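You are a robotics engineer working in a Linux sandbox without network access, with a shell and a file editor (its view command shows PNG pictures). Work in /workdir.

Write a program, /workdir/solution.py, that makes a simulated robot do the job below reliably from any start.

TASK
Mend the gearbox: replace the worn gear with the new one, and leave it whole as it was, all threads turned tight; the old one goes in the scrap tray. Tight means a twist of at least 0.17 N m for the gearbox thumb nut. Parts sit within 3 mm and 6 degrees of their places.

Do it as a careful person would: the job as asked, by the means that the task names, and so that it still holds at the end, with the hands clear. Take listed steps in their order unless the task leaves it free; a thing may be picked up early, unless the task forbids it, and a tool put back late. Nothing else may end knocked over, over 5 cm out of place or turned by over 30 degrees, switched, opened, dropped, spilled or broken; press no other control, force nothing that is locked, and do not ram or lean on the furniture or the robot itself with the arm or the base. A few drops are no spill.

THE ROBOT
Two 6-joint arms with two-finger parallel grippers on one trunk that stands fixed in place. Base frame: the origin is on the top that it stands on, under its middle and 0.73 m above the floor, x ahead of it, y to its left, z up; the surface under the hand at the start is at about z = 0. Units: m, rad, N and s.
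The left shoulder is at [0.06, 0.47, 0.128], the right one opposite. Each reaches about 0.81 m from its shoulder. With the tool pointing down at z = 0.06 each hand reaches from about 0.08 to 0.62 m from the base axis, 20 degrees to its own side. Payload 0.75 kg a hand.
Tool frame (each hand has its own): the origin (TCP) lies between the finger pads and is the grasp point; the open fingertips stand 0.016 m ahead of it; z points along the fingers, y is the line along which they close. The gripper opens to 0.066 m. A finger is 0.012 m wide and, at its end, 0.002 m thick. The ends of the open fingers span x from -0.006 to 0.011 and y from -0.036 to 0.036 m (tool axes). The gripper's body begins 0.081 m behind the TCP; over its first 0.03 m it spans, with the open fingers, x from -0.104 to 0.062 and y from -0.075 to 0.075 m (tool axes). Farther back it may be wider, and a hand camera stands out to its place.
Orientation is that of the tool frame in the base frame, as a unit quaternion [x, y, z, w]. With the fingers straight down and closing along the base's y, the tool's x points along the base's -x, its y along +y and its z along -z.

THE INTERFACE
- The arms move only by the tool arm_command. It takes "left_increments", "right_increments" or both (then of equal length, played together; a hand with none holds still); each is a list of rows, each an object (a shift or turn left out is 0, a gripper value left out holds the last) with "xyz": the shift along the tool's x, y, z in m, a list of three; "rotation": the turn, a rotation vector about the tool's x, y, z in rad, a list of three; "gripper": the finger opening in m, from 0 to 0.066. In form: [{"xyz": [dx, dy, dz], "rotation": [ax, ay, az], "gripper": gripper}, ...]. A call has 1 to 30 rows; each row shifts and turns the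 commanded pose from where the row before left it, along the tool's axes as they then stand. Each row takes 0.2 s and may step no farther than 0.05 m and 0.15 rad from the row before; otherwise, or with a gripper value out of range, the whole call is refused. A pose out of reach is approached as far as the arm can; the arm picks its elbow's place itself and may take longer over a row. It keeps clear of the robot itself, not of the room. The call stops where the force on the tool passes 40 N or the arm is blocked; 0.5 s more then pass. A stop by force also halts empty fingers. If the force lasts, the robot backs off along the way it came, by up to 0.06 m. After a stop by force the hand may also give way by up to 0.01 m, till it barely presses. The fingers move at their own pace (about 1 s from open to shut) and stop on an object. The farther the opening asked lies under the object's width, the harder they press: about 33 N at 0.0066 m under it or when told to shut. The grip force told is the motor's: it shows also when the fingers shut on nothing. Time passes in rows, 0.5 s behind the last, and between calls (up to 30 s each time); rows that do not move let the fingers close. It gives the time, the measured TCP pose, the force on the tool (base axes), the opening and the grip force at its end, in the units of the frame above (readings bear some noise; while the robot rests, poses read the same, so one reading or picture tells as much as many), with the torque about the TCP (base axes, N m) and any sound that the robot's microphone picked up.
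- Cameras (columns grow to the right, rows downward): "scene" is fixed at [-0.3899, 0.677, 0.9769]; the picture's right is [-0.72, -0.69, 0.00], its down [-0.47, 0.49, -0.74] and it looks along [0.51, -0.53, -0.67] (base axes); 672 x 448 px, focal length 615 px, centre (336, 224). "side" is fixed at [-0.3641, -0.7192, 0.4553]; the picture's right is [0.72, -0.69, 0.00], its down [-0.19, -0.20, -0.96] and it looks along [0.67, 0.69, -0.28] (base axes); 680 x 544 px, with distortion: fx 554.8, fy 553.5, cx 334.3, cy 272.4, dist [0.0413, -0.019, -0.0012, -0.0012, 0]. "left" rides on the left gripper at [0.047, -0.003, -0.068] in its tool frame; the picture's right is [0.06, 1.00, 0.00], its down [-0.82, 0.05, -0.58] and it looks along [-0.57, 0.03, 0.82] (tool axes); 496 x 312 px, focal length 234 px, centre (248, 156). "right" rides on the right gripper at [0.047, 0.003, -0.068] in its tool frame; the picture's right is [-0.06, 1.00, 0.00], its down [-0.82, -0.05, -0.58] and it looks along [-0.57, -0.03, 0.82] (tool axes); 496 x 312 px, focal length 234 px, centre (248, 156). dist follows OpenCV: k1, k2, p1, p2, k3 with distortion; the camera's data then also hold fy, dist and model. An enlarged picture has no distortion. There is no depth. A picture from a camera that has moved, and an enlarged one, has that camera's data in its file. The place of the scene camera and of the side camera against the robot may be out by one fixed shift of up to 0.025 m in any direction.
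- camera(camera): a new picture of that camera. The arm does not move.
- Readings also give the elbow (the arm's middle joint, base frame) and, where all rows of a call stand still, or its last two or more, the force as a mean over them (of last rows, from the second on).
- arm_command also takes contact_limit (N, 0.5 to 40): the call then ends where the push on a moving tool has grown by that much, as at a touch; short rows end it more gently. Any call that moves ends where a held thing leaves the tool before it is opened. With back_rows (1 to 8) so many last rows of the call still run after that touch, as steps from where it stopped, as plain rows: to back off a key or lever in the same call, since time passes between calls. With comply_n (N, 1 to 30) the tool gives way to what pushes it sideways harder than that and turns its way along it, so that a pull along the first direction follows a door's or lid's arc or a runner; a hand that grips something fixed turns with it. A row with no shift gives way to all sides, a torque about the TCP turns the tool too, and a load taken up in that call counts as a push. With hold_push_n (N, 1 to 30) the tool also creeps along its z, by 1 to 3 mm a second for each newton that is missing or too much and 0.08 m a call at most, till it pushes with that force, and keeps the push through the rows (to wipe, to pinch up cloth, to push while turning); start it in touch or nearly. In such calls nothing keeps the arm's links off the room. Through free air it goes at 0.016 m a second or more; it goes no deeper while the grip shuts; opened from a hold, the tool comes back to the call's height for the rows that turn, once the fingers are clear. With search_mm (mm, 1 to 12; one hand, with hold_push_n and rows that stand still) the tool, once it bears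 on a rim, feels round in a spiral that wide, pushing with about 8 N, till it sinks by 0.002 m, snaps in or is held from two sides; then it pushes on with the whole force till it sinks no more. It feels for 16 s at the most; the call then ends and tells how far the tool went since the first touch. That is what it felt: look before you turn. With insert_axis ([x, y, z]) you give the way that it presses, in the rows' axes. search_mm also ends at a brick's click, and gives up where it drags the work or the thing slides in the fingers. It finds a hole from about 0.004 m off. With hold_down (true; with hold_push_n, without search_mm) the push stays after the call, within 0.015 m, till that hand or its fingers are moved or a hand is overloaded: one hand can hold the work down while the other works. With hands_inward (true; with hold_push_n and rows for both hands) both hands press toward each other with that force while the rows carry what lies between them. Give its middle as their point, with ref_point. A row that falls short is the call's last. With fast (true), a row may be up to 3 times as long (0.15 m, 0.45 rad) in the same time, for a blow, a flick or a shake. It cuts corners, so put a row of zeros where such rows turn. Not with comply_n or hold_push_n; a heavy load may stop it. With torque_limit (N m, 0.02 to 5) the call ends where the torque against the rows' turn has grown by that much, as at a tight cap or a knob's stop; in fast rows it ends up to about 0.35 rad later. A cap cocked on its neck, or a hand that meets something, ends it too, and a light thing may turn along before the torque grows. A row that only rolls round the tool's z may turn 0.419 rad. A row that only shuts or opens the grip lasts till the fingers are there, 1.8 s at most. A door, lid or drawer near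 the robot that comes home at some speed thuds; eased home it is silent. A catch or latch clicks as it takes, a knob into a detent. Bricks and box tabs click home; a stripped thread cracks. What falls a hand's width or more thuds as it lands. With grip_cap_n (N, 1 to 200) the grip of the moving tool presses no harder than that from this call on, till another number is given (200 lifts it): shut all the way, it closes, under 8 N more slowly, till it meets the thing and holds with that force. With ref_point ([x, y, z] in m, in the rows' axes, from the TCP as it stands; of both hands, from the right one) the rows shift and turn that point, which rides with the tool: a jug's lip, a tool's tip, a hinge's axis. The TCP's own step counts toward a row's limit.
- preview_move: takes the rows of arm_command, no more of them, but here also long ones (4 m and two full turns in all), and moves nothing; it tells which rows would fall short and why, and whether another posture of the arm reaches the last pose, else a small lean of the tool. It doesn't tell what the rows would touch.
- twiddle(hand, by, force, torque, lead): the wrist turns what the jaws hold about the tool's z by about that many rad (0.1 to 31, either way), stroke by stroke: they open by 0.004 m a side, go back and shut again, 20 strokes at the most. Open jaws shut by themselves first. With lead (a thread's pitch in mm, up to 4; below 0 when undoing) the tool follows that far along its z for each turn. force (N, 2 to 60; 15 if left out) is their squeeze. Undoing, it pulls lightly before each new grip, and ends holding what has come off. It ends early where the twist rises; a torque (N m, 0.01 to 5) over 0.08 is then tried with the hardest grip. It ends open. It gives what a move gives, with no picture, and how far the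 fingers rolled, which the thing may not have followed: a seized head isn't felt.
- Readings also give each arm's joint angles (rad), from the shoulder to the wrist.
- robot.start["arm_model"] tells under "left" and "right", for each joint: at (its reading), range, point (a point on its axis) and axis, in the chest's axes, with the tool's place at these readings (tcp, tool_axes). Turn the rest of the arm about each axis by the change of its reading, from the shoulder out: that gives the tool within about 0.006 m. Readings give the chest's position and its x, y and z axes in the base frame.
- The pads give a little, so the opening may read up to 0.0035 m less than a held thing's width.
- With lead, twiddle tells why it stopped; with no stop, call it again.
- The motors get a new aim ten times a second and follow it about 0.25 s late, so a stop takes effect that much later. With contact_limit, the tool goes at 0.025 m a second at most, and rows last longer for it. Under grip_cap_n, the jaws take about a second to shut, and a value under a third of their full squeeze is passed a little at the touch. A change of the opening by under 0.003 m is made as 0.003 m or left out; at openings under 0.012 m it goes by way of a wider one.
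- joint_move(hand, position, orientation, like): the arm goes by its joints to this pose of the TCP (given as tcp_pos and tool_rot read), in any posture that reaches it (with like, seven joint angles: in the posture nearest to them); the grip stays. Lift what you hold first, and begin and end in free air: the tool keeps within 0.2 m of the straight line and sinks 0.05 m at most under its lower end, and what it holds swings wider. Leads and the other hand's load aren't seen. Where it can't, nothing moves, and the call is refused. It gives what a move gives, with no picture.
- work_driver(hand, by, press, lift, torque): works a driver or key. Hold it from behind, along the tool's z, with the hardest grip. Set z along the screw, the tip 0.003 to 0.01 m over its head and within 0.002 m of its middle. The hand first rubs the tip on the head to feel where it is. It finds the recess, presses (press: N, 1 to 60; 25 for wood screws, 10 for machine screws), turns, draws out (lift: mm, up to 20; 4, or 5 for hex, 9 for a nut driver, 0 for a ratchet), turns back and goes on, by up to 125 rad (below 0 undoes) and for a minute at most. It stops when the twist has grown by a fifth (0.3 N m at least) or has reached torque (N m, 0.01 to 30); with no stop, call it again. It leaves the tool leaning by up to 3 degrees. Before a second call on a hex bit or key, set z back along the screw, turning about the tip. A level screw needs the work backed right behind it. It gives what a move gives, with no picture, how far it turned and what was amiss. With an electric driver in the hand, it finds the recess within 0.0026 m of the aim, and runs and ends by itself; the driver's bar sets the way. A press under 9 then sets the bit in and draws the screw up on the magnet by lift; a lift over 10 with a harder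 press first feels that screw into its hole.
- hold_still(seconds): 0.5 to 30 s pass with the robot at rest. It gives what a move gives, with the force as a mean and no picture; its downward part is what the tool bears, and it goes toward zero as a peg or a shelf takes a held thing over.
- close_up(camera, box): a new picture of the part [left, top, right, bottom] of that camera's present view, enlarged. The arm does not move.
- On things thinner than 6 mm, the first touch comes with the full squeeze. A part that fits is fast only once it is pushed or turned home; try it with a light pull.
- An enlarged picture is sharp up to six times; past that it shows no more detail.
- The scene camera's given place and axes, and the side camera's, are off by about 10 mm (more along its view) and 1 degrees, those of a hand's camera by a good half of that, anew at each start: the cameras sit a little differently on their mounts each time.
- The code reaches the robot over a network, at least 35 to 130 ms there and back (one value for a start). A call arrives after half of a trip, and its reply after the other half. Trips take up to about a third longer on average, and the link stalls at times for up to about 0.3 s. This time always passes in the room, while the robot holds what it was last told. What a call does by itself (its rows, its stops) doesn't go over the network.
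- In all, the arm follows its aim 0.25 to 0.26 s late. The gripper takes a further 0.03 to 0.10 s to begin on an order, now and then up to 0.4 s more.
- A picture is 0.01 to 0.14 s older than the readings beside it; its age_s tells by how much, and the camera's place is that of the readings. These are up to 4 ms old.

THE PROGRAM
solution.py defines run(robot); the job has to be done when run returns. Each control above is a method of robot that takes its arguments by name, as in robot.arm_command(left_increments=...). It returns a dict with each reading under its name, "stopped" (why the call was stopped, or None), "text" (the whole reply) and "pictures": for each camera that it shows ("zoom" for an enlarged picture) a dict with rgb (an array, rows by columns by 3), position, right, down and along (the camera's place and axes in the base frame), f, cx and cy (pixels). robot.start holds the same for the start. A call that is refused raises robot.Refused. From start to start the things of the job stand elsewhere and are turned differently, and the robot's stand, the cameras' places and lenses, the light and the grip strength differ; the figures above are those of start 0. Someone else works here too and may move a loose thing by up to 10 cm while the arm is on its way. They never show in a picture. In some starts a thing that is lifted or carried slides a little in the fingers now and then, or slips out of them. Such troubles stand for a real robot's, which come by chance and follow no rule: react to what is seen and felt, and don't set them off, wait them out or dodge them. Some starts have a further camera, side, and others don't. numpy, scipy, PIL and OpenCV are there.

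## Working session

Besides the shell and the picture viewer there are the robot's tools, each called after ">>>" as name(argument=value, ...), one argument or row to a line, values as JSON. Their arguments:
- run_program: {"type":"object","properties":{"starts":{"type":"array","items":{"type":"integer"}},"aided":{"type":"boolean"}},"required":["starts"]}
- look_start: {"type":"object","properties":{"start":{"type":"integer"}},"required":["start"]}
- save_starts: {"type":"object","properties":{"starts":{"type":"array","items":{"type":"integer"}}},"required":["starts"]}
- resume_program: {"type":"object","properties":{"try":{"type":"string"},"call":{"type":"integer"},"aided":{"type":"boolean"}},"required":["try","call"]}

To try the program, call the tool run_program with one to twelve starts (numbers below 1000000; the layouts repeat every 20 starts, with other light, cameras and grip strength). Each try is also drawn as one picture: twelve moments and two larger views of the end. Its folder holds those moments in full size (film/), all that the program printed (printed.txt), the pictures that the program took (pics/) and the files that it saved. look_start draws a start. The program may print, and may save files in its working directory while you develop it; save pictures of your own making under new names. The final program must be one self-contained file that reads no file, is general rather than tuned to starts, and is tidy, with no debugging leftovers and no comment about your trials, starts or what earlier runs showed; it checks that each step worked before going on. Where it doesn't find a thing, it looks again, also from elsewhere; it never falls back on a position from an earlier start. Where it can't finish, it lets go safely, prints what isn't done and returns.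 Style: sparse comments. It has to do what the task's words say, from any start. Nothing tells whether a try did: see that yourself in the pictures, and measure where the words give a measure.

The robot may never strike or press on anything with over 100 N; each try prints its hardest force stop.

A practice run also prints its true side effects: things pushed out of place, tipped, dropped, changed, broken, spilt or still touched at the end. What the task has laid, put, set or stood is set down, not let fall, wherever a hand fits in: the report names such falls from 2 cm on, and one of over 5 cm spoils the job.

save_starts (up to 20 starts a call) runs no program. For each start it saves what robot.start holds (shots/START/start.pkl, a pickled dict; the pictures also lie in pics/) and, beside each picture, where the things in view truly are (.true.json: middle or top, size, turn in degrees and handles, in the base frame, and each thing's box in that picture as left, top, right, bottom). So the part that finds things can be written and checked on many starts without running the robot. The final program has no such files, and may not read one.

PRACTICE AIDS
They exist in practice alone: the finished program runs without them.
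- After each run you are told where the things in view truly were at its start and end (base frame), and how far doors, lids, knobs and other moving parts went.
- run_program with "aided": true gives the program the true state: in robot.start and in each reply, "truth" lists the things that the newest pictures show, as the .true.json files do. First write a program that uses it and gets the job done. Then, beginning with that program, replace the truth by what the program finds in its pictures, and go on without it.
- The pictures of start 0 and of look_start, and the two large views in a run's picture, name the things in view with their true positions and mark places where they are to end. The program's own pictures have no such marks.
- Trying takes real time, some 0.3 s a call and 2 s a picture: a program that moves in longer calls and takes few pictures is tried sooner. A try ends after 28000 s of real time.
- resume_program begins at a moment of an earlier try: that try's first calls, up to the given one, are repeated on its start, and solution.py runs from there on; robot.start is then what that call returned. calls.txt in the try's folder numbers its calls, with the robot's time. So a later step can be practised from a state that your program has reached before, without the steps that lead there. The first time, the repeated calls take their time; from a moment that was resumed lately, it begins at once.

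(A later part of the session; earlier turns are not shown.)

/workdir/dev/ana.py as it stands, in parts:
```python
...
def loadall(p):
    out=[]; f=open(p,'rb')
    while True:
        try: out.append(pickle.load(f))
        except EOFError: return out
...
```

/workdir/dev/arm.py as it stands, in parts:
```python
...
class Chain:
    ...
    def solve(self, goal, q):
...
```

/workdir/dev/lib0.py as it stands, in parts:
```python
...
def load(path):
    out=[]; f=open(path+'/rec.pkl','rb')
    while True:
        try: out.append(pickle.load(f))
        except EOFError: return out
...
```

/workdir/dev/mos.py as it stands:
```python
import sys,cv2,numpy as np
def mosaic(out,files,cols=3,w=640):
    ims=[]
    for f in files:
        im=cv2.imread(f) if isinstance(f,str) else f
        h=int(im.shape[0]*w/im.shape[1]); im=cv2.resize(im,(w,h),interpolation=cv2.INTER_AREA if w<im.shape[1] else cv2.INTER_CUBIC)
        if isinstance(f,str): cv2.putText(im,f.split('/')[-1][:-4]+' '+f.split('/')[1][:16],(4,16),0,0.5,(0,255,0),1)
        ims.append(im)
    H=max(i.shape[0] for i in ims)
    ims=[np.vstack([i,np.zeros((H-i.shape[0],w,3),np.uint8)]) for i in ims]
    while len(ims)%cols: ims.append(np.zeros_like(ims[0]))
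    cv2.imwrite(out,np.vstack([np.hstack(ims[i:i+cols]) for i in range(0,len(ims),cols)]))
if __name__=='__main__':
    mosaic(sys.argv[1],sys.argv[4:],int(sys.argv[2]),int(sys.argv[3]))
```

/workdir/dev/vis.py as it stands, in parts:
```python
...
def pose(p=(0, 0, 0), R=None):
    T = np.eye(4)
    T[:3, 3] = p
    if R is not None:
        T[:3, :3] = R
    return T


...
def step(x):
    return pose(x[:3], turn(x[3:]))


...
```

```bash
cd /workdir; grep -v -E "went|settle" runs/018_start62/log.txt | awk '/STEP 0/,/STEP 1/' | cut -c1-260; echo ......; grep -v -E "went|settle" runs/018_start62/log.txt | awk '/STEP 6/,0' | cut -c1-260; ls runs/018_start62 runs/018_start62/seen | tail -60
```

```text
=== STEP 0 find the tray and the new gear call 0 clock 0.0 real 1
scene gearbox [ 0.1706 -0.1136] 0.5817438155888022
hand gearbox [ 0.1786 -0.1028] 0.6835322104014063
 look 006 r 11.5 0.77 371 surprise [ 1.6  6.8 -2.6 -1.2  0.4  0. ] at [  -1.6 -115.   177.4] G [ 178.6 -102.8   -3.5] m [0. 0. 0. 0.]
candidates scrap tray [([0.168, 0.067], 1.5), ([0.147, 0.068], 0.83), ([0.17, 0.088], 0.74)]
 look 010 l 23.7 0.69 321 surprise [24.   8.6 -4.3  0.7  0.4 -1.8] at [-26.1 281.1 181. ] G [ 177.4 -108.2   -3.6] m [0. 0. 0. 0.]
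candidates scrap tray [([0.176, 0.07], 1.97), ([0.176, 0.091], 1.22), ([0.197, 0.069], 1.03)]
 see  010_scrap l 23.7 0.81 139 col 0.86 moved [-6.3 -3.6  6.1 -0.7  0.4 -0.4] at [173.9  63.1   2.8] tilt 0.8 [([0.175, 0.063, 0.02], 0)]
candidates new gear [([0.3, -0.004], 1.0), ([-0.05, -0.38], 0.93), ([0.264, -0.356], 0.92)]
 look 014 r 34.6 0.72 142 surprise [ 2.3 -1.4 -0.5 -0.   0.1 -0.1] at [ 79.9  11.1 177.4] G [ 169.9 -110.9   -1.5] m [-0.2 -0.  -0.  -0. ]
candidates new gear [([0.279, 0.232], 0.79), ([0.28, 0.275], 0.79), ([0.258, 0.153], 0.77)]
 see  015_new r 34.6 0.05 8 col 0.99 moved [-3.1 -0.1  1.7 -0.3 -4.1 -0.3] at [280.5 235.1   7.2] tilt 4.1 [([0.267, -0.354, 0.015], 16)]
 see  016_new r 34.6 0.06 9 col 0.99 moved [-2.   1.5  0.1 -4.6 -5.1 -0.1] at [279.4 277.4   8.8] tilt 6.8 [([0.267, -0.354, 0.015], 16)]
 see  017_new r 34.6 0.25 27 col 0.97 moved [ 1.2  2.5 -0.8 17.9 29.4  1.3] at [255.  152.8   9.8] tilt 34.4 [([0.267, -0.354, 0.015], 16)]
 look 020 r 41.8 0.68 69 surprise [-5.5  2.5  0.6 -0.3  0.5 -0.2] at [   3.7 -219.7  180.6] G [ 170.9 -110.8   -0.9] m [ 0.1 -0.  -0.  -0. ]
candidates new gear [([-0.168, -0.25], 0.87), ([-0.167, -0.227], 0.82), ([-0.167, -0.2], 0.81)]
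 see  021_new r 41.8 0.05 6 col 0.85 moved [ 0.9 -1.2 -1.4 -2.9  8.   1.5] at [-166.1 -249.2   10.4] tilt 8.5 [([0.267, -0.354, 0.015], 16)]
 see  022_new r 41.8 0.08 12 col 0.70 moved [ 4.1 -2.3 -5.7 -4.3 19.4  0.1] at [-162.6 -227.9   14.7] tilt 19.9 [([0.267, -0.354, 0.015], 16)]
 see  023_new r 41.8 0.98 171 col 0.95 moved [ 10.   -0.  -16.3  19.   23.4  -0.2] at [-159.2 -205.9   25.3] tilt 30.1 [([0.267, -0.354, 0.015], 16)]
=== STEP 1 take off the thumb nut call 23 clock 41.8 real 80
......
=== STEP 6 fit the new gear call 158 clock 304.7 real 528
 see  161_new r 309.0 0.00 0 col 0.00 moved [0. 0. 0. 0. 0. 0.] at [-159.2 -205.9   25.3] tilt 30.1 [([0.267, -0.354, 0.015], 15)]
TROUBLE 309.0 the new gear is not where it was
candidates new gear [([0.17, 0.066], 1.37), ([0.253, -0.342], 1.02), ([0.346, -0.187], 0.96)]
 look 167 r 319.0 0.63 129 surprise [-2.1  0.5 -0.5  1.3  0.   0.1] at [  -9.4 -149.4   99. ] G [ 171.5 -111.3   -0.3] m [ 0.9 -0.1 -0.   0.4]
candidates new gear [([-0.154, -0.081], 1.13), ([0.095, 0.249], 1.02), ([0.06, 0.251], 1.02)]
 see  168_new r 319.0 0.99 112 col 0.63 moved [  8.9  -1.9 -12.9  15.4  11.1  -3.4] at [-144.1  -88.9   18.5] tilt 19.3 [([0.267, -0.354, 0.015], 15)]
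 see  172_new r 328.0 0.00 0 col 0.00 moved [0. 0. 0. 0. 0. 0.] at [-144.1  -88.9   18.5] tilt 19.3 [([0.267, -0.354, 0.015], 15)]
TROUBLE 328.0 the new gear is not where it was
candidates new gear [([0.169, 0.066], 1.38), ([0.263, -0.357], 0.93), ([-0.034, -0.369], 0.92)]
 look 177 r 334.5 0.49 182 surprise [ 9.9 -3.7  8.3 -1.  -0.4 -1.3] at [-323.   -19.3  289. ] G [ 171.3 -111.6   -0.2] m [ 1.  -0.1 -0.   0.4]
candidates new gear [([0.241, -0.338], 0.99), ([0.264, -0.269], 0.91), ([0.251, -0.356], 0.85)]
 see  178_new r 334.5 0.28 46 col 0.92 moved [  3.3   4.8  -9.7 -10.9   6.5  14.3] at [ 235.7 -337.4   18.8] tilt 18.5 [([0.267, -0.354, 0.015], 15)]
 see  179_new r 334.5 0.26 17 col 0.97 moved [-3.9 -3.5  6.7  6.5 11.   7.7] at [ 269.2 -270.5    2.4] tilt 14.9 [([0.267, -0.354, 0.015], 15)]
 see  180_new r 334.5 0.20 32 col 1.00 moved [-11.   -3.7  16.4  -7.1   4.8   7.3] at [ 266.4 -358.6   -3.8] tilt 11.2 [([0.267, -0.354, 0.015], 15)]
 look 184 l 343.6 0.62 245 surprise [-1.9  0.8  1.2  0.2 -0.1 -0. ] at [ -3.5 285.2 181.7] G [ 170.4 -113.    -0.4] m [-0.2 -0.1 -0.  -0. ]
candidates new gear [([0.171, 0.061], 1.13), ([0.258, -0.332], 1.0), ([0.06, -0.313], 0.97)]
 see  185_new l 343.6 0.26 10 col 0.07 moved [ 1.5  1.1 -0.6 -3.  -1.   0.6] at [171.3  63.2   9.6] tilt 3.2 [([0.267, -0.354, 0.015], 15)]
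 see  186_new l 343.6 0.23 9 col 0.19 moved [-1.2  0.6  0.9 -0.8  1.   1.2] at [ 258.5 -332.7    8.1] tilt 1.4 [([0.267, -0.354, 0.015], 15)]
 see  187_new l 343.6 0.94 145 col 0.52 moved [ 6.8  3.9 -9.  -6.3 22.6  0.1] at [  62.1 -305.2   18. ] tilt 23.4 [([0.267, -0.354, 0.015], 15)]
 see  192_new r 356.9 0.00 0 col 0.00 moved [0. 0. 0. 0. 0. 0.] at [  62.1 -305.2   18. ] tilt 23.4 [([0.267, -0.354, 0.015], 15)]
TROUBLE 356.9 the new gear is not where it was
candidates new gear [([0.168, 0.066], 1.23), ([0.265, -0.357], 0.93), ([0.266, -0.272], 0.88)]
 look 198 r 362.7 0.00 0 surprise [0. 0. 0. 0. 0. 0.] at [-271.9   91.   318.9] G [ 171.8 -113.6   -0.4] m [ 0.9 -0.1 -0.   0.4]
candidates new gear [([0.331, 0.103], 0.86), ([0.321, 0.085], 0.82), ([0.154, 0.212], 0.81)]
 see  199_new r 362.7 0.02 2 col 1.00 moved [-1.4 -1.5  1.1  1.3  1.6 -1.8] at [333.  103.2   8.2] tilt 2.5 [([0.267, -0.354, 0.015], 15)]
 see  200_new r 362.7 0.23 33 col 0.92 moved [ 0.5 -4.9  2.5 -0.2  5.7 32.1] at [323.1  86.6   4.1] tilt 32.6 [([0.267, -0.354, 0.015], 15)]
 see  201_new r 362.7 0.06 9 col 0.82 moved [ 0.3  1.4 -1.3  1.6  3.1  5.3] at [153.  210.7  10.3] tilt 6.2 [([0.267, -0.354, 0.015], 15)]
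 look 206 l 377.8 0.62 242 surprise [ 0.   0.4  0.5  0.1 -0.1 -0. ] at [ -5.3 284.5 181.8] G [ 171.8 -113.6   -0.4] m [-0.2 -0.1 -0.  -0. ]
candidates new gear [([0.055, -0.313], 1.07), ([0.171, 0.061], 1.07), ([0.258, -0.332], 1.06)]
 see  207_new l 377.8 0.59 76 col 0.80 moved [ 6.5  3.4 -8.3 -8.9 21.5 -1.6] at [  56.8 -305.6   17.3] tilt 23.3 [([0.267, -0.354, 0.015], 15)]
 see  212_new r 390.3 0.00 0 col 0.00 moved [0. 0. 0. 0. 0. 0.] at [  56.8 -305.6   17.3] tilt 23.3 [([0.267, -0.354, 0.015], 15)]
TROUBLE 390.3 the new gear is not where it was
candidates new gear [([0.168, 0.066], 1.22), ([-0.048, -0.38], 0.93), ([0.265, -0.357], 0.93)]
 look 218 r 401.1 0.00 0 surprise [-0.  0.  0.  0. -0.  0.] at [-147.7  -57.8  361.4] G [ 171.8 -113.7   -0.4] m [ 0.9 -0.1 -0.   0.4]
candidates new gear []
 look 224 l 412.8 0.62 243 surprise [-0.2  0.   0.   0.1  0.   0.1] at [ -3.3 285.7 182.1] G [ 171.8 -113.7   -0.4] m [-0.2 -0.1 -0.  -0. ]
candidates new gear [([0.171, 0.061], 1.08), ([0.058, -0.313], 1.05), ([0.255, -0.329], 1.01)]
 see  225_new l 412.8 0.25 10 col 0.07 moved [ 1.8  1.2 -1.1 -2.7 -1.5  0.9] at [171.3  63.4  10.1] tilt 3.1 [([0.267, -0.354, 0.015], 15)]
 see  226_new l 412.8 0.74 95 col 0.98 moved [ 5.5  2.7 -7.1 -6.5 22.6 -0.1] at [  58.9 -306.8   16.1] tilt 23.5 [([0.267, -0.354, 0.015], 15)]
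 see  232_new r 424.2 0.00 0 col 0.00 moved [0. 0. 0. 0. 0. 0.] at [  58.9 -306.8   16.1] tilt 23.5 [([0.267, -0.354, 0.015], 15)]
TROUBLE 424.2 the new gear is not where it was
candidates new gear [([0.168, 0.066], 1.26), ([-0.048, -0.38], 0.94), ([0.265, -0.357], 0.93)]
 look 239 r 436.3 0.00 0 surprise [-0. -0. -0. -0. -0. -0.] at [-764.4 -295.4  590.7] G [ 171.8 -113.7   -0.4] m [ 0.9 -0.1 -0.   0.4]
candidates new gear []
    STOP 442.8 stopped in row 2 (right hand): the force on the tool passed its limit at 40 N (the readings are from after the stop); the commanded pose is now the measured one
TROUBLE 442.8 stopped in row 2 (right hand): the force on the tool passed its limit at 40 N (the readings are from after the stop)
candidates new gear [([0.168, 0.066], 1.26), ([0.265, -0.357], 0.93), ([0.023, -0.333], 0.92)]
 look 247 r 454.7 0.00 0 surprise [-0. -0.  0. -0. -0. -0.] at [-365.6 -207.6  355. ] G [ 171.8 -113.7   -0.4] m [ 0.9 -0.1 -0.   0.4]
candidates new gear []
 look 251 l 463.3 0.62 245 surprise [ 0.2 -0.1  0.3 -0.   0.   0. ] at [ -4.9 287.3 181.4] G [ 171.8 -113.7   -0.4] m [-0.2 -0.1 -0.  -0. ]
candidates new gear [([0.171, 0.061], 1.12), ([0.258, -0.329], 1.11), ([0.055, -0.31], 0.99)]
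 see  252_new l 463.3 0.23 7 col 0.04 moved [ 1.6  0.8 -0.4 -3.4  0.5  0.3] at [170.9  63.1   9.4] tilt 3.4 [([0.267, -0.354, 0.015], 15)]
 see  253_new l 463.3 0.31 19 col 0.07 moved [-13.7  -0.2   9.5  -3.6   9.1  -2.4] at [ 261.  -342.7   -0.4] tilt 9.8 [([0.267, -0.354, 0.015], 15)]
 see  254_new l 463.3 0.56 70 col 0.80 moved [ 6.6  3.3 -8.7 -8.  22.1 -2.4] at [  56.7 -303.1   17.7] tilt 23.5 [([0.267, -0.354, 0.015], 15)]
 see  257_new r 470.9 0.00 0 col 0.00 moved [0. 0. 0. 0. 0. 0.] at [  56.7 -303.1   17.7] tilt 23.5 [([0.267, -0.354, 0.015], 15)]
TROUBLE 470.9 the new gear is not where it was
074_thumb.jpg
082_look.jpg
082_thumb.jpg
090_look.jpg
090_thumb.jpg
098_look.jpg
098_thumb.jpg
102_look.jpg
102_thumb.jpg
107_thumb.jpg
111_thumb.jpg
113_look.jpg
116_look.jpg
121_bridge.jpg
125_bridge.jpg
127_look.jpg
129_look.jpg
135_middle.jpg
139_middle.jpg
141_look.jpg
143_look.jpg
148_look.jpg
149_worn.jpg
150_scrap.jpg
152_worn.jpg
156_worn.jpg
158_scrap.jpg
161_new.jpg
167_look.jpg
168_new.jpg
172_new.jpg
177_look.jpg
178_new.jpg
179_new.jpg
180_new.jpg
184_look.jpg
185_new.jpg
186_new.jpg
187_new.jpg
192_new.jpg
198_look.jpg
199_new.jpg
200_new.jpg
201_new.jpg
206_look.jpg
207_new.jpg
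212_new.jpg
218_look.jpg
224_look.jpg
225_new.jpg
226_new.jpg
232_new.jpg
239_look.jpg
247_look.jpg
251_look.jpg
252_new.jpg
253_new.jpg
254_new.jpg
257_new.jpg
all.pkl
```

```bash
cd /workdir; cd runs/018_start62/seen; python3 /workdir/dev/mos.py /workdir/view/m.png 3 620 014_look.jpg 020_look.jpg 023_new.jpg 168_new.jpg 180_new.jpg 187_new.jpg; cd /workdir; grep -v -E "went|settle" runs/018_start67/log.txt | awk '/STEP 9/,/STEP 10/' | cut -c1-240 | head -60
```

```text
=== STEP 9 screw the thumb nut on tight call 246 clock 399.8 real 691
 see  249_thumb l 408.9 0.55 108 col 1.00 moved [-2.6  0.7  1.2 -0.1  0.2 -0.1] at [276.8  14.1   9. ] tilt 0.2 [([0.275, 0.016, 0.018], 0), ([0.267, -0.223, 0.018], 0)]
 see  251_thumb l 411.5 0.48 92 col 1.00 moved [ 0.2  0.3  0.4 -0.1  0.3 -0.2] at [277.1  14.2   8.6] tilt 0.3 [([0.275, 0.016, 0.018], 0), ([0.267, -0.223, 0.018], 0)]
GRIP thumb nut 417.9 0.0229 [ 0.4  0.4 -0.   7.6 -1.2  2. ]
 look 259 l 422.5 0.73 242 surprise [-0.5  0.3 -0.  -0.2  0.6  0.5] at [  1.5  87.5 125.8] G [ 177.8 -115.     0.8] m [0.8 0.1 0.  0. ]
 see  259_thumb l 422.5 0.61 74 col 0.96 moved [-0.   0.2  0.3 -0.1  0.2 -0.1] at [178.  -27.8 106.9] tilt 0.2 [([0.176, -0.027, 0.116], 0), ([0.267, -0.223, 0.018], 0)]
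HOLD thumb nut [-0.4  0.2  0.4] 0.6
 look 262 l 427.1 0.86 90 surprise [ 0.1  0.9  0.5 -0.2  0.  -0.2] at [  2.6  88.8 110. ] G [ 177.8 -115.1    0.5] m [0.8 0.1 0.  0.1]
 see  262_thumb l 427.1 0.58 70 col 1.00 moved [-0.1  0.  -0.2 -0.   0.7  0.3] at [179.9 -25.3  91.6] tilt 0.6 [([0.178, -0.025, 0.101], 1), ([0.267, -0.223, 0.018], 0)]
 look 268 l 433.5 0.87 96 surprise [-0.2 -0.  -0.2 -0.1 -0.2 -0.1] at [  0.4  86.8 112.1] G [ 177.9 -115.3    0.5] m [1.2 0.1 0.  0. ]
 see  268_thumb l 433.5 0.58 69 col 1.00 moved [-0.1  0.   0.1  0.  -0.2  0.1] at [177.4 -27.7  93.2] tilt 0.4 [([0.175, -0.028, 0.102], 1), ([0.267, -0.223, 0.018], 0)]
ENTER thumb nut 5.2 [-0.3  4.1  2. ]
STROKE 443.0 True 0.0229 -2.88 [-0.01, 0.05, -0.03]
 look 275 l 444.2 0.79 100 surprise [-0.6  0.7  0.1  0.2 -0.1 -0.4] at [  0.8  86.9 104.2] G [ 177.9 -115.3    0.5] m [ 1.2  0.1  0.  -0. ]
 see  275_thumb l 444.2 0.55 67 col 1.00 moved [-0.1 -0.1  0.6 -0.  -0.  -7.6] at [177.2 -27.2  85.5] tilt 0.1 [([0.175, -0.027, 0.095], 0), ([0.267, -0.224, 0.018], 0)]
PULL -0.1 height 5.13 seen 4.51 [ 1.4 -4.1 -1.9]
    STOP 451.2 stopped in row 9 (left hand): the arm was blocked; the commanded pose is now the measured one
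TROUBLE 451.2 stopped in row 9 (left hand): the arm was blocked
 look 284 r 462.9 0.04 4 surprise [-0.6 -1.4 -1.4 -0.1  0.6 -0. ] at [ -2.4  85.5 128.6] G [ 178.2 -115.6    0.5] m [ 1.   0.  -0.2  0.2]
TROUBLE 462.9 the gearbox is not where it was
scene gearbox [0.2114 0.006 ] 0.3512738141866896
hand gearbox [0.2062 0.0063] 0.5653948642125913
 look 291 l 476.0 0.59 300 surprise [-0.9 -0.7 -1.7 -0.2 -0.4  0.1] at [-40.4 100.5 187.7] G [206.2   6.3  -9. ] m [ 1.3  0.1  0.  -0. ]
 look 293 l 480.1 0.73 288 surprise [-0.1  0.7  0.4  0.2 -0.2  0.1] at [  1.5  87.3 134.1] G [206.6   7.2  -9.1] m [ 1.3  0.1  0.  -0. ]
 look 295 l 481.9 0.72 187 surprise [ 0.   0.1  0.5 -0.1  0.1 -0.1] at [  1.4  88.1 134.3] G [206.7   7.   -9.4] m [ 1.3  0.2  0.  -0. ]
 look 297 l 485.2 0.79 109 surprise [-0.1 -0.2 -0.3  0.4 -0.1  0. ] at [  0.8  87.4 134.9] G [206.8   7.   -9.4] m [ 1.3  0.2  0.1 -0. ]
 look 300 l 488.6 0.75 100 surprise [-0.7 -0.3  0.1  0.3 -0.1 -0. ] at [  0.6  86.6 104.8] G [206.8   7.   -9.4] m [1.3 0.1 0.1 0. ]
 see  300_thumb l 488.6 0.48 92 col 1.00 moved [-0.4 -0.  -0.  -0.   0.2 -1.8] at [221.1  94.2  86.2] tilt 0.2 [([0.22, 0.095, 0.095], 0), ([0.278, -0.113, 0.018], 0)]
NUT 5.13 seen 5.17
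STROKE 495.8 True 0.0225 -2.895 [0.05, -0.09, 0.0]
STROKE 503.9 True 0.0226 -2.896 [0.11, -0.11, 0.03]
 look 307 l 507.9 0.74 92 surprise [ 1.6 -0.8  0.1  0.  -0.  -0.3] at [ -0.3  88.2 104.7] G [206.9   7.1  -9.4] m [1.3 0.1 0.  0. ]
 see  307_thumb l 507.9 0.43 84 col 1.00 moved [-1.1  1.3 -0.2  0.2  0.3  0.4] at [219.8  94.8  84.5] tilt 0.4 [([0.218, 0.096, 0.093], 0), ([0.278, -0.113, 0.018], 0)]
NUT 3.29 seen 3.53
STROKE 515.1 True 0.0229 -2.895 [-0.01, 0.04, 0.03]
STROKE 524.4 True 0.0229 -2.898 [0.15, -0.04, 0.03]
 look 315 l 528.4 0.75 97 surprise [ 0.5 -0.2 -0.2  0.   0.  -0.2] at [ -0.   87.8 103. ] G [205.8   7.7  -9.1] m [1.3 0.1 0.  0. ]
 see  315_thumb l 528.4 0.45 88 col 1.00 moved [-0.6  0.4 -0.   0.1  0.3  2.1] at [219.3  95.1  82.5] tilt 0.3 [([0.218, 0.096, 0.091], 0), ([0.278, -0.113, 0.018], 0)]
NUT 1.46 seen 1.5
STROKE 537.2 True 0.0228 -2.91 [0.06, -0.19, 0.03]
    STOP 551.4 stopped in row 30 (left hand): the torque grew by the amount asked; the commanded pose is now the measured one
STROKE 551.4 False 0.0226 -2.91 [0.15, -0.16, 0.04]
TIGHT 1.147 0.04 0.0336
TIGHT 1.102 0.03 0.0336
TIGHT 1.045 0.0 0.0336
TIGHT 0.999 0.02 0.0336
TIGHT 0.95 0.01 0.0336
TIGHT 0.904 0.12 0.0228
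TIGHT 0.857 0.13 0.0228
TIGHT 0.808 0.17 0.0228
TIGHT 0.761 0.2 0.0228
TIGHT 0.715 0.25 0.0228
TIGHT 0.666 0.21 0.0226
TIGHT 0.611 0.22 0.0225
TIGHT 0.567 0.26 0.0225
TIGHT 0.516 0.32 0.0223
TIGHT 0.474 0.32 0.0223
TIGHTENED friction 0.02 twist 0.28 10 False 32.7
 look 339 l 572.4 0.66 106 surprise [ 0.7  0.3 -1.3 -0.9  0.2 -0.3] at [-0.4 88.3 99.7] G [205.6   7.8  -9. ] m [1.3 0.1 0.  0. ]
 see  339_thumb l 572.4 0.49 95 col 0.89 moved [ 0.3  0.2  0.8  0.   0.  -1.9] at [219.1  95.1  80.2] tilt 0.0 [([0.218, 0.096, 0.089], 0), ([0.278, -0.113, 0.018], 0)]Traceback (most recent call last):
  File "/workdir/dev/mos.py", line 14, in <module>
    mosaic(sys.argv[1],sys.argv[4:],int(sys.argv[2]),int(sys.argv[3]))
    ~~~~~~^^^^^^^^^^^^^^^^^^^^^^^^^^^^^^^^^^^^^^^^^^^^^^^^^^^^^^^^^^^^
  File "/workdir/dev/mos.py", line 7, in mosaic
    if isinstance(f,str): cv2.putText(im,f.split('/')[-1][:-4]+' '+f.split('/')[1][:16],(4,16),0,0.5,(0,255,0),1)
                                                                   ~~~~~~~~~~~~^^^
IndexError: list index out of range
```

View /workdir/view/m.png

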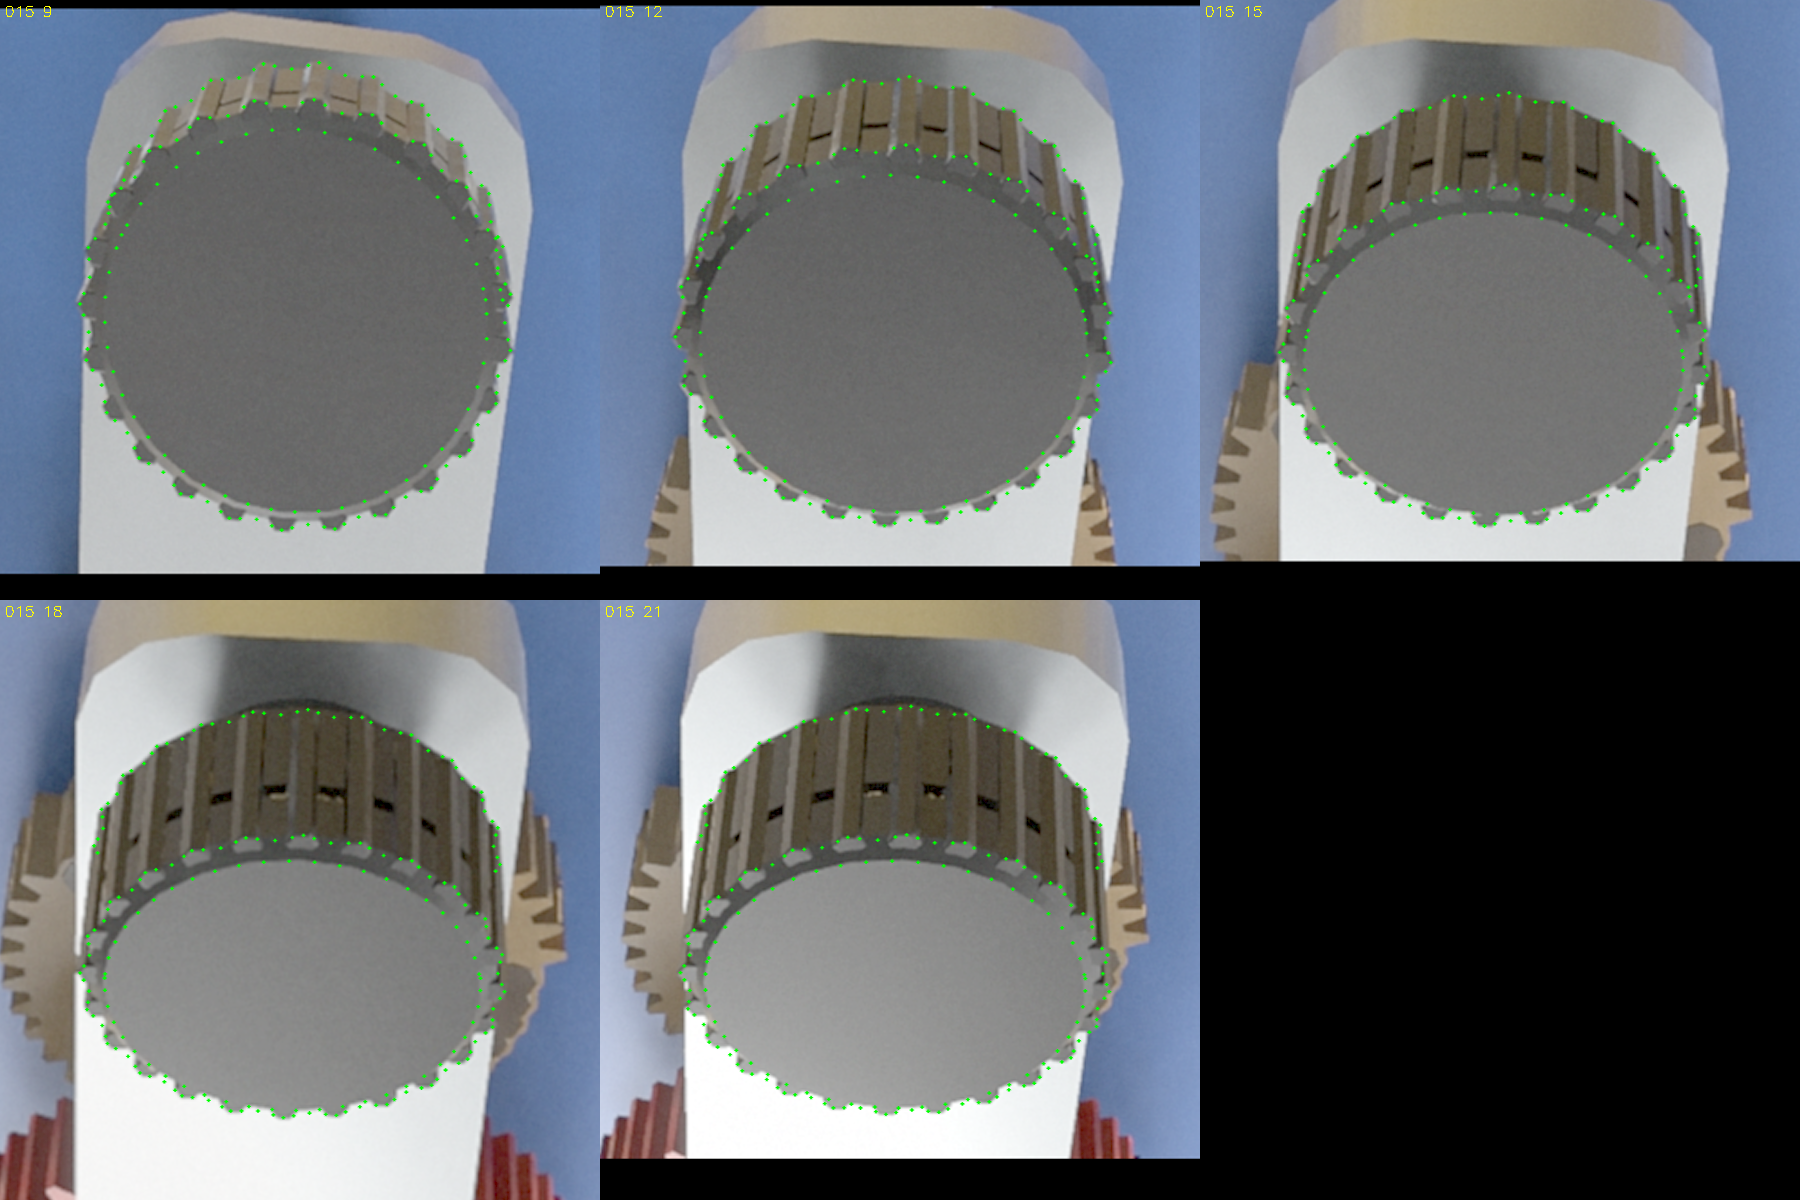

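```bash
cd /workdir; d=runs/018_start62/seen; python3 dev/mos.py view/m.png 3 620 $d/014_look.jpg $d/020_look.jpg $d/023_new.jpg $d/168_new.jpg $d/180_new.jpg $d/187_new.jpg
```

```text
(no output)
```

View /workdir/view/m.png

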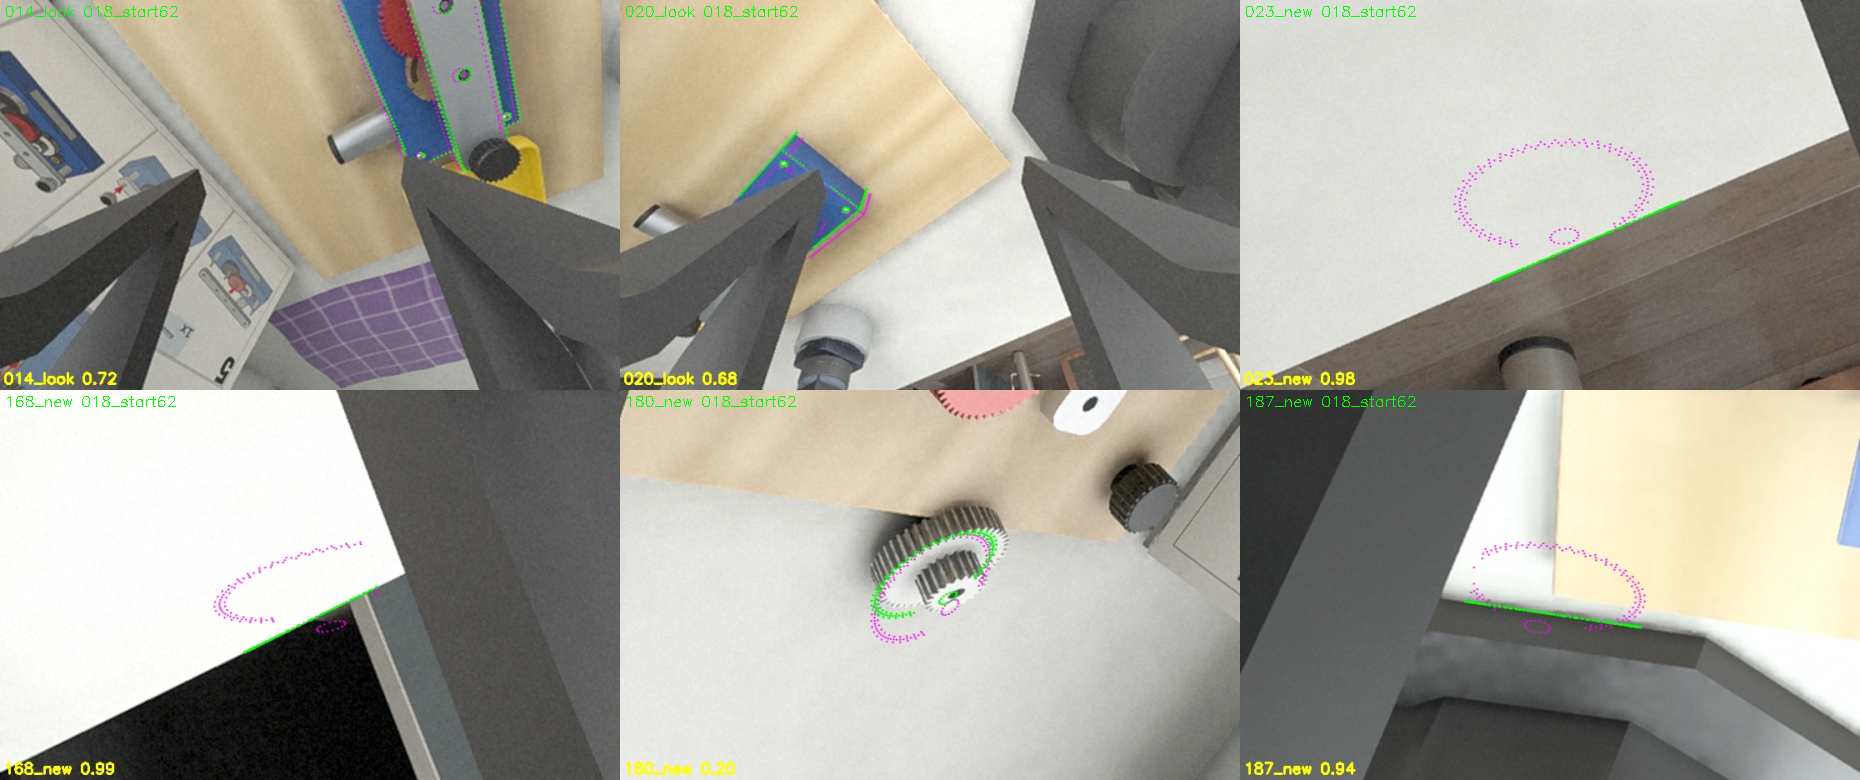

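```bash
cd /workdir; awk '/STEP 6/,/STEP 7/' runs/018_start63/log.txt | awk '/GRIP/,0' | cut -c1-200 | sed 's/rest.*//' | head -90
```

```text
GRIP new gear 333.8 0.0174 [ 0.1  0.2 -0.2 -7.3  1.2 -0.3]
    went 335.2 4 [ -0.  -12.6  -8.2  -0.6  20.8  -1.1] short [-1.3  0.4 -1.8  2.7  1.4  6. ] 
    went 339.6 18 [  402.8   559.3 -1060.7    -7.8   488.5  -417.3] short [-2.  -6.8  1.2 12.6 -1.1  7. ] 
 look 180 r 339.6 0.79 53 surprise [ 0.2  0.9 -0.8 -0.2  0.1 -0.1] at [  1.6  35.5 120.5] G [223.3 -14.4  -0.6] m [1.1 0.1 0.1 0.2]
 see  181_new r 339.6 0.62 77 col 0.65 moved [-0.1 -0.3 -0.1  0.4 -0.2 -0.3] at [225.7  21.2  94.4] tilt 1.1 [([0.227, 0.02, 0.103], 1)]
HOLD new gear [-0.2 -0.3  0.1] 0.9
    went 341.8 4 [ -2.1   1.3  17.1   9.7 -18.9   6.7] short [-2.9 -1.8 -0.3  3.9  2.1  1.8] 
 look 183 r 341.8 0.70 70 surprise [-0.2  0.9 -0.2 -0.4  0.   0.1] at [ -0.5  36.4 107.6] G [223.3 -14.4  -0.6] m [1.1 0.1 0.1 0.2]
 see  184_new r 341.8 0.66 83 col 0.69 moved [ 0.1 -0.  -0.1  0.1  0.1 -0. ] at [223.   22.1  82. ] tilt 0.4 [([0.224, 0.021, 0.091], 0)]
    settle right [ 0.7 -0.6  1.   0.2  0.3 -0.1]
    went 343.7 3 [0. 0. 0. 0. 0. 0.] short [ 0.3 -3.  -3.   6.   2.9 -0.5] 
    settle right [-1.3  0.7  2.4  0.5  0.8 -0.1]
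    went 344.9 3 [0. 0. 0. 0. 0. 0.] short [ 1.3 -4.4 -0.5  0.3 -3.2 -2.1] 
    settle right [-0.3  1.2  2.4  0.6  0.4 -0. ]
    went 346.1 3 [0. 0. 0. 0. 0. 0.] short [ 0.2 -4.3 -5.   0.7  4.5 -0.8] 
    settle right [-0.1  0.5  3.7  0.4  0.3 -0. ]
    went 347.3 3 [0. 0. 0. 0. 0. 0.] short [-0.5 -5.5 -3.   0.3 -0.7  1.8] 
    settle right [0.7 1.2 3.6 0.5 0.2 0. ]
    went 348.5 3 [0. 0. 0. 0. 0. 0.] short [ -0.3   4.6 -17.    4.7   7.2  -0.6] 
    settle right [ 0.1  2.8  2.8  0.2  0.6 -0.1]
    went 350.1 5 [ -2.3  11.    3.3   8.2 -14.8   3.4] short [  1.   16.8  -0.9   0.6 -11.1   1.5] 
ENTER new gear 36.1 [ 0.1 -0.7  6.1]
    went 351.5 4 [ -0.   -2.4 -13.7   0.1  16.1  -0.6] short [-0.2 -4.2 -4.5 -1.  -1.8  5.8] 
    went 352.7 3 [0. 0. 0. 0. 0. 0.] short [ 1.3  4.8 -5.3  0.3 -3.6  1.3] 
 look 193 r 352.7 0.80 50 surprise [ 0.   0.5 -0.1 -0.1  0.1 -0.1] at [  0.2  33.9 124.4] G [223.3 -14.5  -0.6] m [1.1 0.1 0.1 0.2]
 see  194_new r 352.7 0.60 75 col 0.66 moved [-0.   0.   0.1  0.  -0.  -0.1] at [223.7  19.4  98.8] tilt 0.2 [([0.225, 0.018, 0.108], 0)]
HOLD new gear [-0.2 -0.3  0.1] 0.9
    went 355.1 5 [  0.5   7.5  25.1  -0.1 -35.4   3. ] short [-0.1  1.8  2.9  0.7 -6.9  0.5] 
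 look 196 r 355.1 0.73 69 surprise [ 0.   0.4 -0.5 -0.4  0.1  0.1] at [  0.2  35.1 110.4] G [223.3 -14.6  -0.6] m [1.1 0.1 0.1 0.2]
 see  197_new r 355.1 0.65 81 col 0.69 moved [-0. -0. -0. -0. -0. -0.] at [223.8  20.4  84.5] tilt 0.2 [([0.225, 0.019, 0.095], 0)]
    settle right [-0.1  1.1 -1.5  0.2 -0.  -0. ]
    went 357.0 3 [0. 0. 0. 0. 0. 0.] short [-0.1 -7.3  2.7 -0.1 -5.5 -0.3] 
    settle right [ 0.3  0.8  3.   0.6 -0.2 -0. ]
    went 358.2 3 [0. 0. 0. 0. 0. 0.] short [-1.5 -4.4 -1.5  0.1  1.9  1.4] 
    settle right [ 0.8 -0.1  2.7  0.4 -0.2 -0. ]
    went 359.4 3 [0. 0. 0. 0. 0. 0.] short [-2.2 -4.7 -3.3  0.   1.1  2.6] 
    settle right [ 1.3  0.4  3.5  0.6  0.  -0. ]
    went 360.6 3 [0. 0. 0. 0. 0. 0.] short [ 0.3  4.  -6.7  0.8  4.5 -1.1] 
    settle right [-0.1  0.6 -0.   0.1  0.5 -0.1]
    went 361.8 3 [0. 0. 0. 0. 0. 0.] short [-1.1  3.  -5.5 -2.1  2.2  3. ] 
    settle right [ 1.3  0.5  0.1 -0.1  0.3  0.1]
    went 363.6 6 [ -3.4  10.8  14.1   4.2 -22.1   7. ] short [-3.4 14.2  1.5  0.7 -3.4  3.5] 
ENTER new gear 35.6 [-2.7 -5.8  0. ]
    went 365.0 4 [ -0.   -2.5 -14.4   0.1  16.9  -0.6] short [ 0.4 -7.1 18.7 -0.6 -9.  -2.6] 
    went 366.2 3 [0.  0.  0.  0.3 0.  0. ] short [-2.4 -2.6  7.5  1.6 -4.1  5.8] 
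 look 206 r 366.2 0.79 44 surprise [-0.   0.8 -0.  -0.1  0.   0.1] at [ -0.6  38.1 124.5] G [223.3 -14.5  -0.6] m [1.1 0.1 0.1 0.2]
 see  207_new r 366.2 0.60 75 col 0.66 moved [ 0.   0.1 -0.  -0.1 -0.  -0.2] at [223.   23.7  98.9] tilt 0.1 [([0.224, 0.022, 0.108], 0)]
HOLD new gear [-0.2 -0.3  0.1] 0.8
    went 368.5 5 [ -0.7   1.6  35.6  -0.4 -37.1   4.1] short [-1.   0.5 -0.4  2.5 -2.1  0.8] 
 look 209 r 368.5 0.72 70 surprise [ 0.3  0.8  0.1 -0.3  0.1  0.1] at [ -0.4  36.6 108.7] G [223.3 -14.7  -0.6] m [1.1 0.1 0.1 0.2]
 see  210_new r 368.5 0.65 82 col 0.69 moved [ 0. -0. -0. -0.  0.  0.] at [223.4  22.1  83.3] tilt 0.2 [([0.225, 0.021, 0.093], 0)]
    settle right [ 0.2  0.2 -0.3  0.2  0.  -0.1]
    went 371.2 6 [ -0.9   4.   26.9   1.3 -33.5   1. ] short [-0.3  1.8 -0.6 -1.2 -0.9 -0.1] 
ENTER new gear 28.6 [1.5 5.3 1.9]
    went 373.6 9 [  0.   23.4  56.1   0.  -79.1   2.9] short [ 0.3  8.5 -5.9 -0.7  2.1  0.5] 
 look 213 r 373.6 0.68 83 surprise [ 0.2  0.9  0.  -0.1  0.1 -0. ] at [-0.3 36.5 68.9] G [223.3 -14.8  -0.6] m [1.1 0.1 0.1 0.2]
 see  214_new r 373.6 0.69 87 col 0.69 moved [-0.   0.   0.1  0.1  0.2 -0.1] at [223.4  22.2  43.4] tilt 0.1 [([0.225, 0.021, 0.053], 0)]
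SEAT new gear [-0.2  1.3  0.2] 0.1 [2.8 6.6 4.7]
    went 377.4 5 [ -0.  -15.5 -46.2  -0.4  61.6  -2.2] short [-0.3  3.4 -6.2  1.8 -2.7 -1.6] 
=== STEP 7 fit the middle gear call 216 clock 377.4 real 645
```

```bash
cd /workdir; cat > dev/fric.py <<'E'
"""extract joint aim/response data of a batch -> /tmp/fric.pkl"""
import sys,glob; sys.path.insert(0,'/workdir/dev')
from ana import *
out={}
for d in sorted(glob.glob('/workdir/runs/%s_*'%sys.argv[1])):
    R=loadall(d+'/rec.pkl'); st=R[0][2]
    for side in('left','right'):
        ch=Chain(st['arm_model'][side],pose(st['chest position'],np.array(st['chest axes']).T))
        def rd(r):
            T=pose(r[side+'_tcp_pos'],Rotation.from_quat(r[side+'_tool_rot']).as_matrix())
            return T,ch.solve(T,np.array(r[side+'_joint angles'])[JOINTS]*ch.sense)
        C,q=rd(st); aim=q.copy(); seq=[]; t=0
        for n,k,r,i in R[1:]:
            if side+'_tcp_pos' not in r: continue
            T,q1=rd(r); rows=k.get(side+'_increments'); aims=[]
            for row in rows or []:
                C=C@step(np.r_[row.get('xyz',[0,0,0]),row.get('rotation',[0,0,0])].astype(float)); aim=ch.solve(C,aim); aims.append(aim)
            seq.append(dict(n=i,t0=t,t=r['clock'],q0=q,q=q1,aims=np.array(aims),aim=aim,stop=r.get('stopped') if rows else None,w=r[side+'_width'],T=T,raw=np.array(r[side+'_joint angles'])[JOINTS]*ch.sense,F=r.get(side+'_contact_force')))
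            if rows and r['stopped']: C,aim=T,q1
            q=q1; t=r['clock']
        out[d.split('/')[-1],side]=seq
pickle.dump(out,open('/tmp/fric.pkl','wb'))
E
python3 dev/fric.py 018; python3 - <<'E'
import pickle,numpy as np
np.set_printoptions(precision=1,suppress=True,linewidth=220)
D=pickle.load(open('/tmp/fric.pkl','rb'))
for s in D['018_start63','right']:
    if 181<=s['n']<=212:
        if len(s['aims']): print(s['n'],s['t'],len(s['aims']),'lag0(peak)',(s['aims'][-2]-s['q0'])*1e3,'dq',(s['q']-s['q0'])*1e3,'lagpeak',(s['aims'][-2]-s['q'])*1e3,'lagend',(s['aim']-s['q'])*1e3)
        else: print(s['n'],s['t'],'   drift',(s['q']-s['q0'])*1e3)
E
```

```text
182 341.8 4 lag0(peak) [ -6.1  17.7  37.6  22.8 -38.7  12.8] dq [ -1.4   3.9  35.1  15.5 -40.2  11.3] lagpeak [-4.7 13.8  2.5  7.3  1.6  1.5] lagend [-4.  -2.1 -5.1  3.5  3.8 -2.1]
185 343.7 3 lag0(peak) [ -3.1 -19.3  -4.9  -7.1   6.5  -9.9] dq [-0.3  0.8  3.  -9.8 -0.9 -2.3] lagpeak [ -2.8 -20.1  -7.9   2.7   7.3  -7.6] lagend [-2.8 -4.5 -7.9  6.7  5.2 -3.9]
186 344.9 3 lag0(peak) [ -3.1 -24.6  -4.9  13.5   3.9  -3.6] dq [-1.3 -0.2  0.5  6.4  3.2  2.1] lagpeak [ -1.8 -24.4  -5.4   7.1   0.7  -5.7] lagend [-1.8 -7.4 -5.4  3.5  0.7 -5.7]
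187 346.1 3 lag0(peak) [ -3.1 -27.   -4.9  10.2  -2.5  -3.6] dq [-0.2 -0.3  5.   2.6 -8.3  0.8] lagpeak [ -2.9 -26.7  -9.9   7.6   5.8  -4.4] lagend [-2.9 -8.6 -9.9  4.1  8.4 -4.4]
188 347.3 3 lag0(peak) [ -3.1 -31.8  -4.9   8.5   5.9  -3.6] dq [ 0.5 -1.9  3.   0.9  0.7 -1.8] lagpeak [ -3.7 -29.9  -7.9   7.6   5.2  -1.8] lagend [ -3.7 -11.   -7.9   4.    5.2  -1.8]
189 348.5 3 lag0(peak) [ -3.1 -33.6  -4.9  -0.7  -0.3  -3.6] dq [  0.3 -11.4  17.   -5.5 -11.6   0.6] lagpeak [ -3.4 -22.1 -21.9   4.8  11.4  -4.2] lagend [ -3.4  -2.3 -21.9   8.4  13.1  -4.2]
190 350.1 5 lag0(peak) [ -7.6  28.7   7.4  19.9 -13.4   4.9] dq [-4.3 -1.5  5.6 10.8 -9.7  3.2] lagpeak [-3.3 30.2  1.8  9.1 -3.7  1.7] lagend [-2.1 11.1 -5.8  6.2 -2.3 -2.1]
191 351.5 4 lag0(peak) [ -3.1 -29.9 -39.3   5.6  42.2  -8.6] dq [  0.2  -0.9 -22.3   1.   33.8  -7. ] lagpeak [ -3.3 -29.  -17.    4.6   8.4  -1.6] lagend [-3.3 -9.9 -9.4  4.6  7.   2.2]
192 352.7 3 lag0(peak) [ -1.   18.8 -60.2   1.9  46.8   5.7] dq [ -0.5   0.5 -42.4  -1.1  40.2   4.2] lagpeak [ -0.5  18.2 -17.8   3.    6.6   1.5] lagend [ -1.8  -0.9 -10.2   5.9   5.2  -2.3]
195 355.1 5 lag0(peak) [  0.1  26.9  37.3   5.7 -43.    5.2] dq [  0.9   8.2  32.8  -0.7 -42.7   3.7] lagpeak [-0.8 18.7  4.5  6.5 -0.4  1.5] lagend [-2.4 -2.  -4.1  6.5  1.  -2.4]
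198 357.0 3 lag0(peak) [-2.3 20.7 -6.  10.6 -0.3 -2.7] dq [ 0.1 10.3 -2.7  2.   0.4  0.3] lagpeak [-2.4 10.5 -3.3  8.5 -0.7 -3.1] lagend [ -2.4 -10.6  -3.3   5.6   0.9  -3.1]
199 358.2 3 lag0(peak) [ -2.4 -30.8  -6.    5.7  -1.5  -2.7] dq [ 1.5 -1.4  1.5 -0.1 -4.6 -1.4] lagpeak [ -3.8 -29.4  -7.5   5.8   3.1  -1.3] lagend [-3.8 -9.9 -7.5  5.8  5.3 -1.3]
200 359.4 3 lag0(peak) [ -2.4 -33.   -6.   -0.8   4.2  -2.7] dq [ 2.2 -0.4  3.3 -3.6 -1.1 -2.6] lagpeak [ -4.6 -32.6  -9.3   2.8   5.3  -0.2] lagend [ -4.6 -11.8  -9.3   5.7   5.3  -0.2]
201 360.6 3 lag0(peak) [ -2.4 -37.   -6.   -2.2   0.1  -2.7] dq [ -0.3 -10.7   6.7  -5.7  -6.5   1.1] lagpeak [ -2.1 -26.3 -12.7   3.6   6.7  -3.8] lagend [ -2.1  -4.5 -12.7   6.5   8.7  -3.8]
202 361.8 3 lag0(peak) [-2.4 -7.4 -6.  10.2  2.  -8.6] dq [ 1.1 -3.   5.5  3.5 -4.6 -4.8] lagpeak [ -3.5  -4.5 -11.6   6.7   6.7  -3.7] lagend [ -3.5  -4.5 -11.6   3.8   8.4   0.3]
203 363.6 6 lag0(peak) [ -8.1  26.8  20.5  12.8 -21.8  11. ] dq [ -0.7  -1.1  16.1   4.4 -23.9   5. ] lagpeak [-7.4 27.9  4.5  8.4  2.1  6. ] lagend [-5.8  6.8 -4.5  5.8  3.7  2.5]
204 365.0 4 lag0(peak) [ -2.4 -33.9 -43.2   5.1  42.4  -5.8] dq [ -0.4   1.6 -47.    0.6  42.7   1.4] lagpeak [ -2.  -35.6   3.7   4.5  -0.3  -7.2] lagend [ -1.9 -14.5  12.7   4.5  -1.9  -3.6]
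205 366.2 3 lag0(peak) [ -6.3  18.4 -43.4   5.1  47.4  -6.2] dq [  0.1   7.3 -35.9  -1.6  42.8  -7.4] lagpeak [-6.4 11.1 -7.5  6.7  4.6  1.2] lagend [ -4.8 -10.    1.5   6.7   2.9   4.8]
208 368.5 5 lag0(peak) [ -7.   13.6  55.3   1.8 -47.4  10.1] dq [ -0.2   1.2  50.7  -3.3 -49.9   4.8] lagpeak [-6.7 12.5  4.6  5.   2.5  5.2] lagend [-4.7 -7.9 -3.   7.6  3.9  2.2]
211 371.2 6 lag0(peak) [ -7.4  16.9  38.   10.2 -37.1   6.1] dq [ -0.8   2.9  33.8   2.8 -40.3   1.4] lagpeak [-6.6 14.   4.2  7.4  3.2  4.7] lagend [-4.4 -6.4 -3.4  5.   4.6  1.5]
212 373.6 9 lag0(peak) [ -4.1  37.3  66.5   6.2 -82.4   8. ] dq [ -0.3  16.6  67.6   0.7 -88.6   2.6] lagpeak [-3.8 20.7 -1.1  5.5  6.2  5.4] lagend [-3.8  0.3 -8.6  5.5  7.7  2.2]
```

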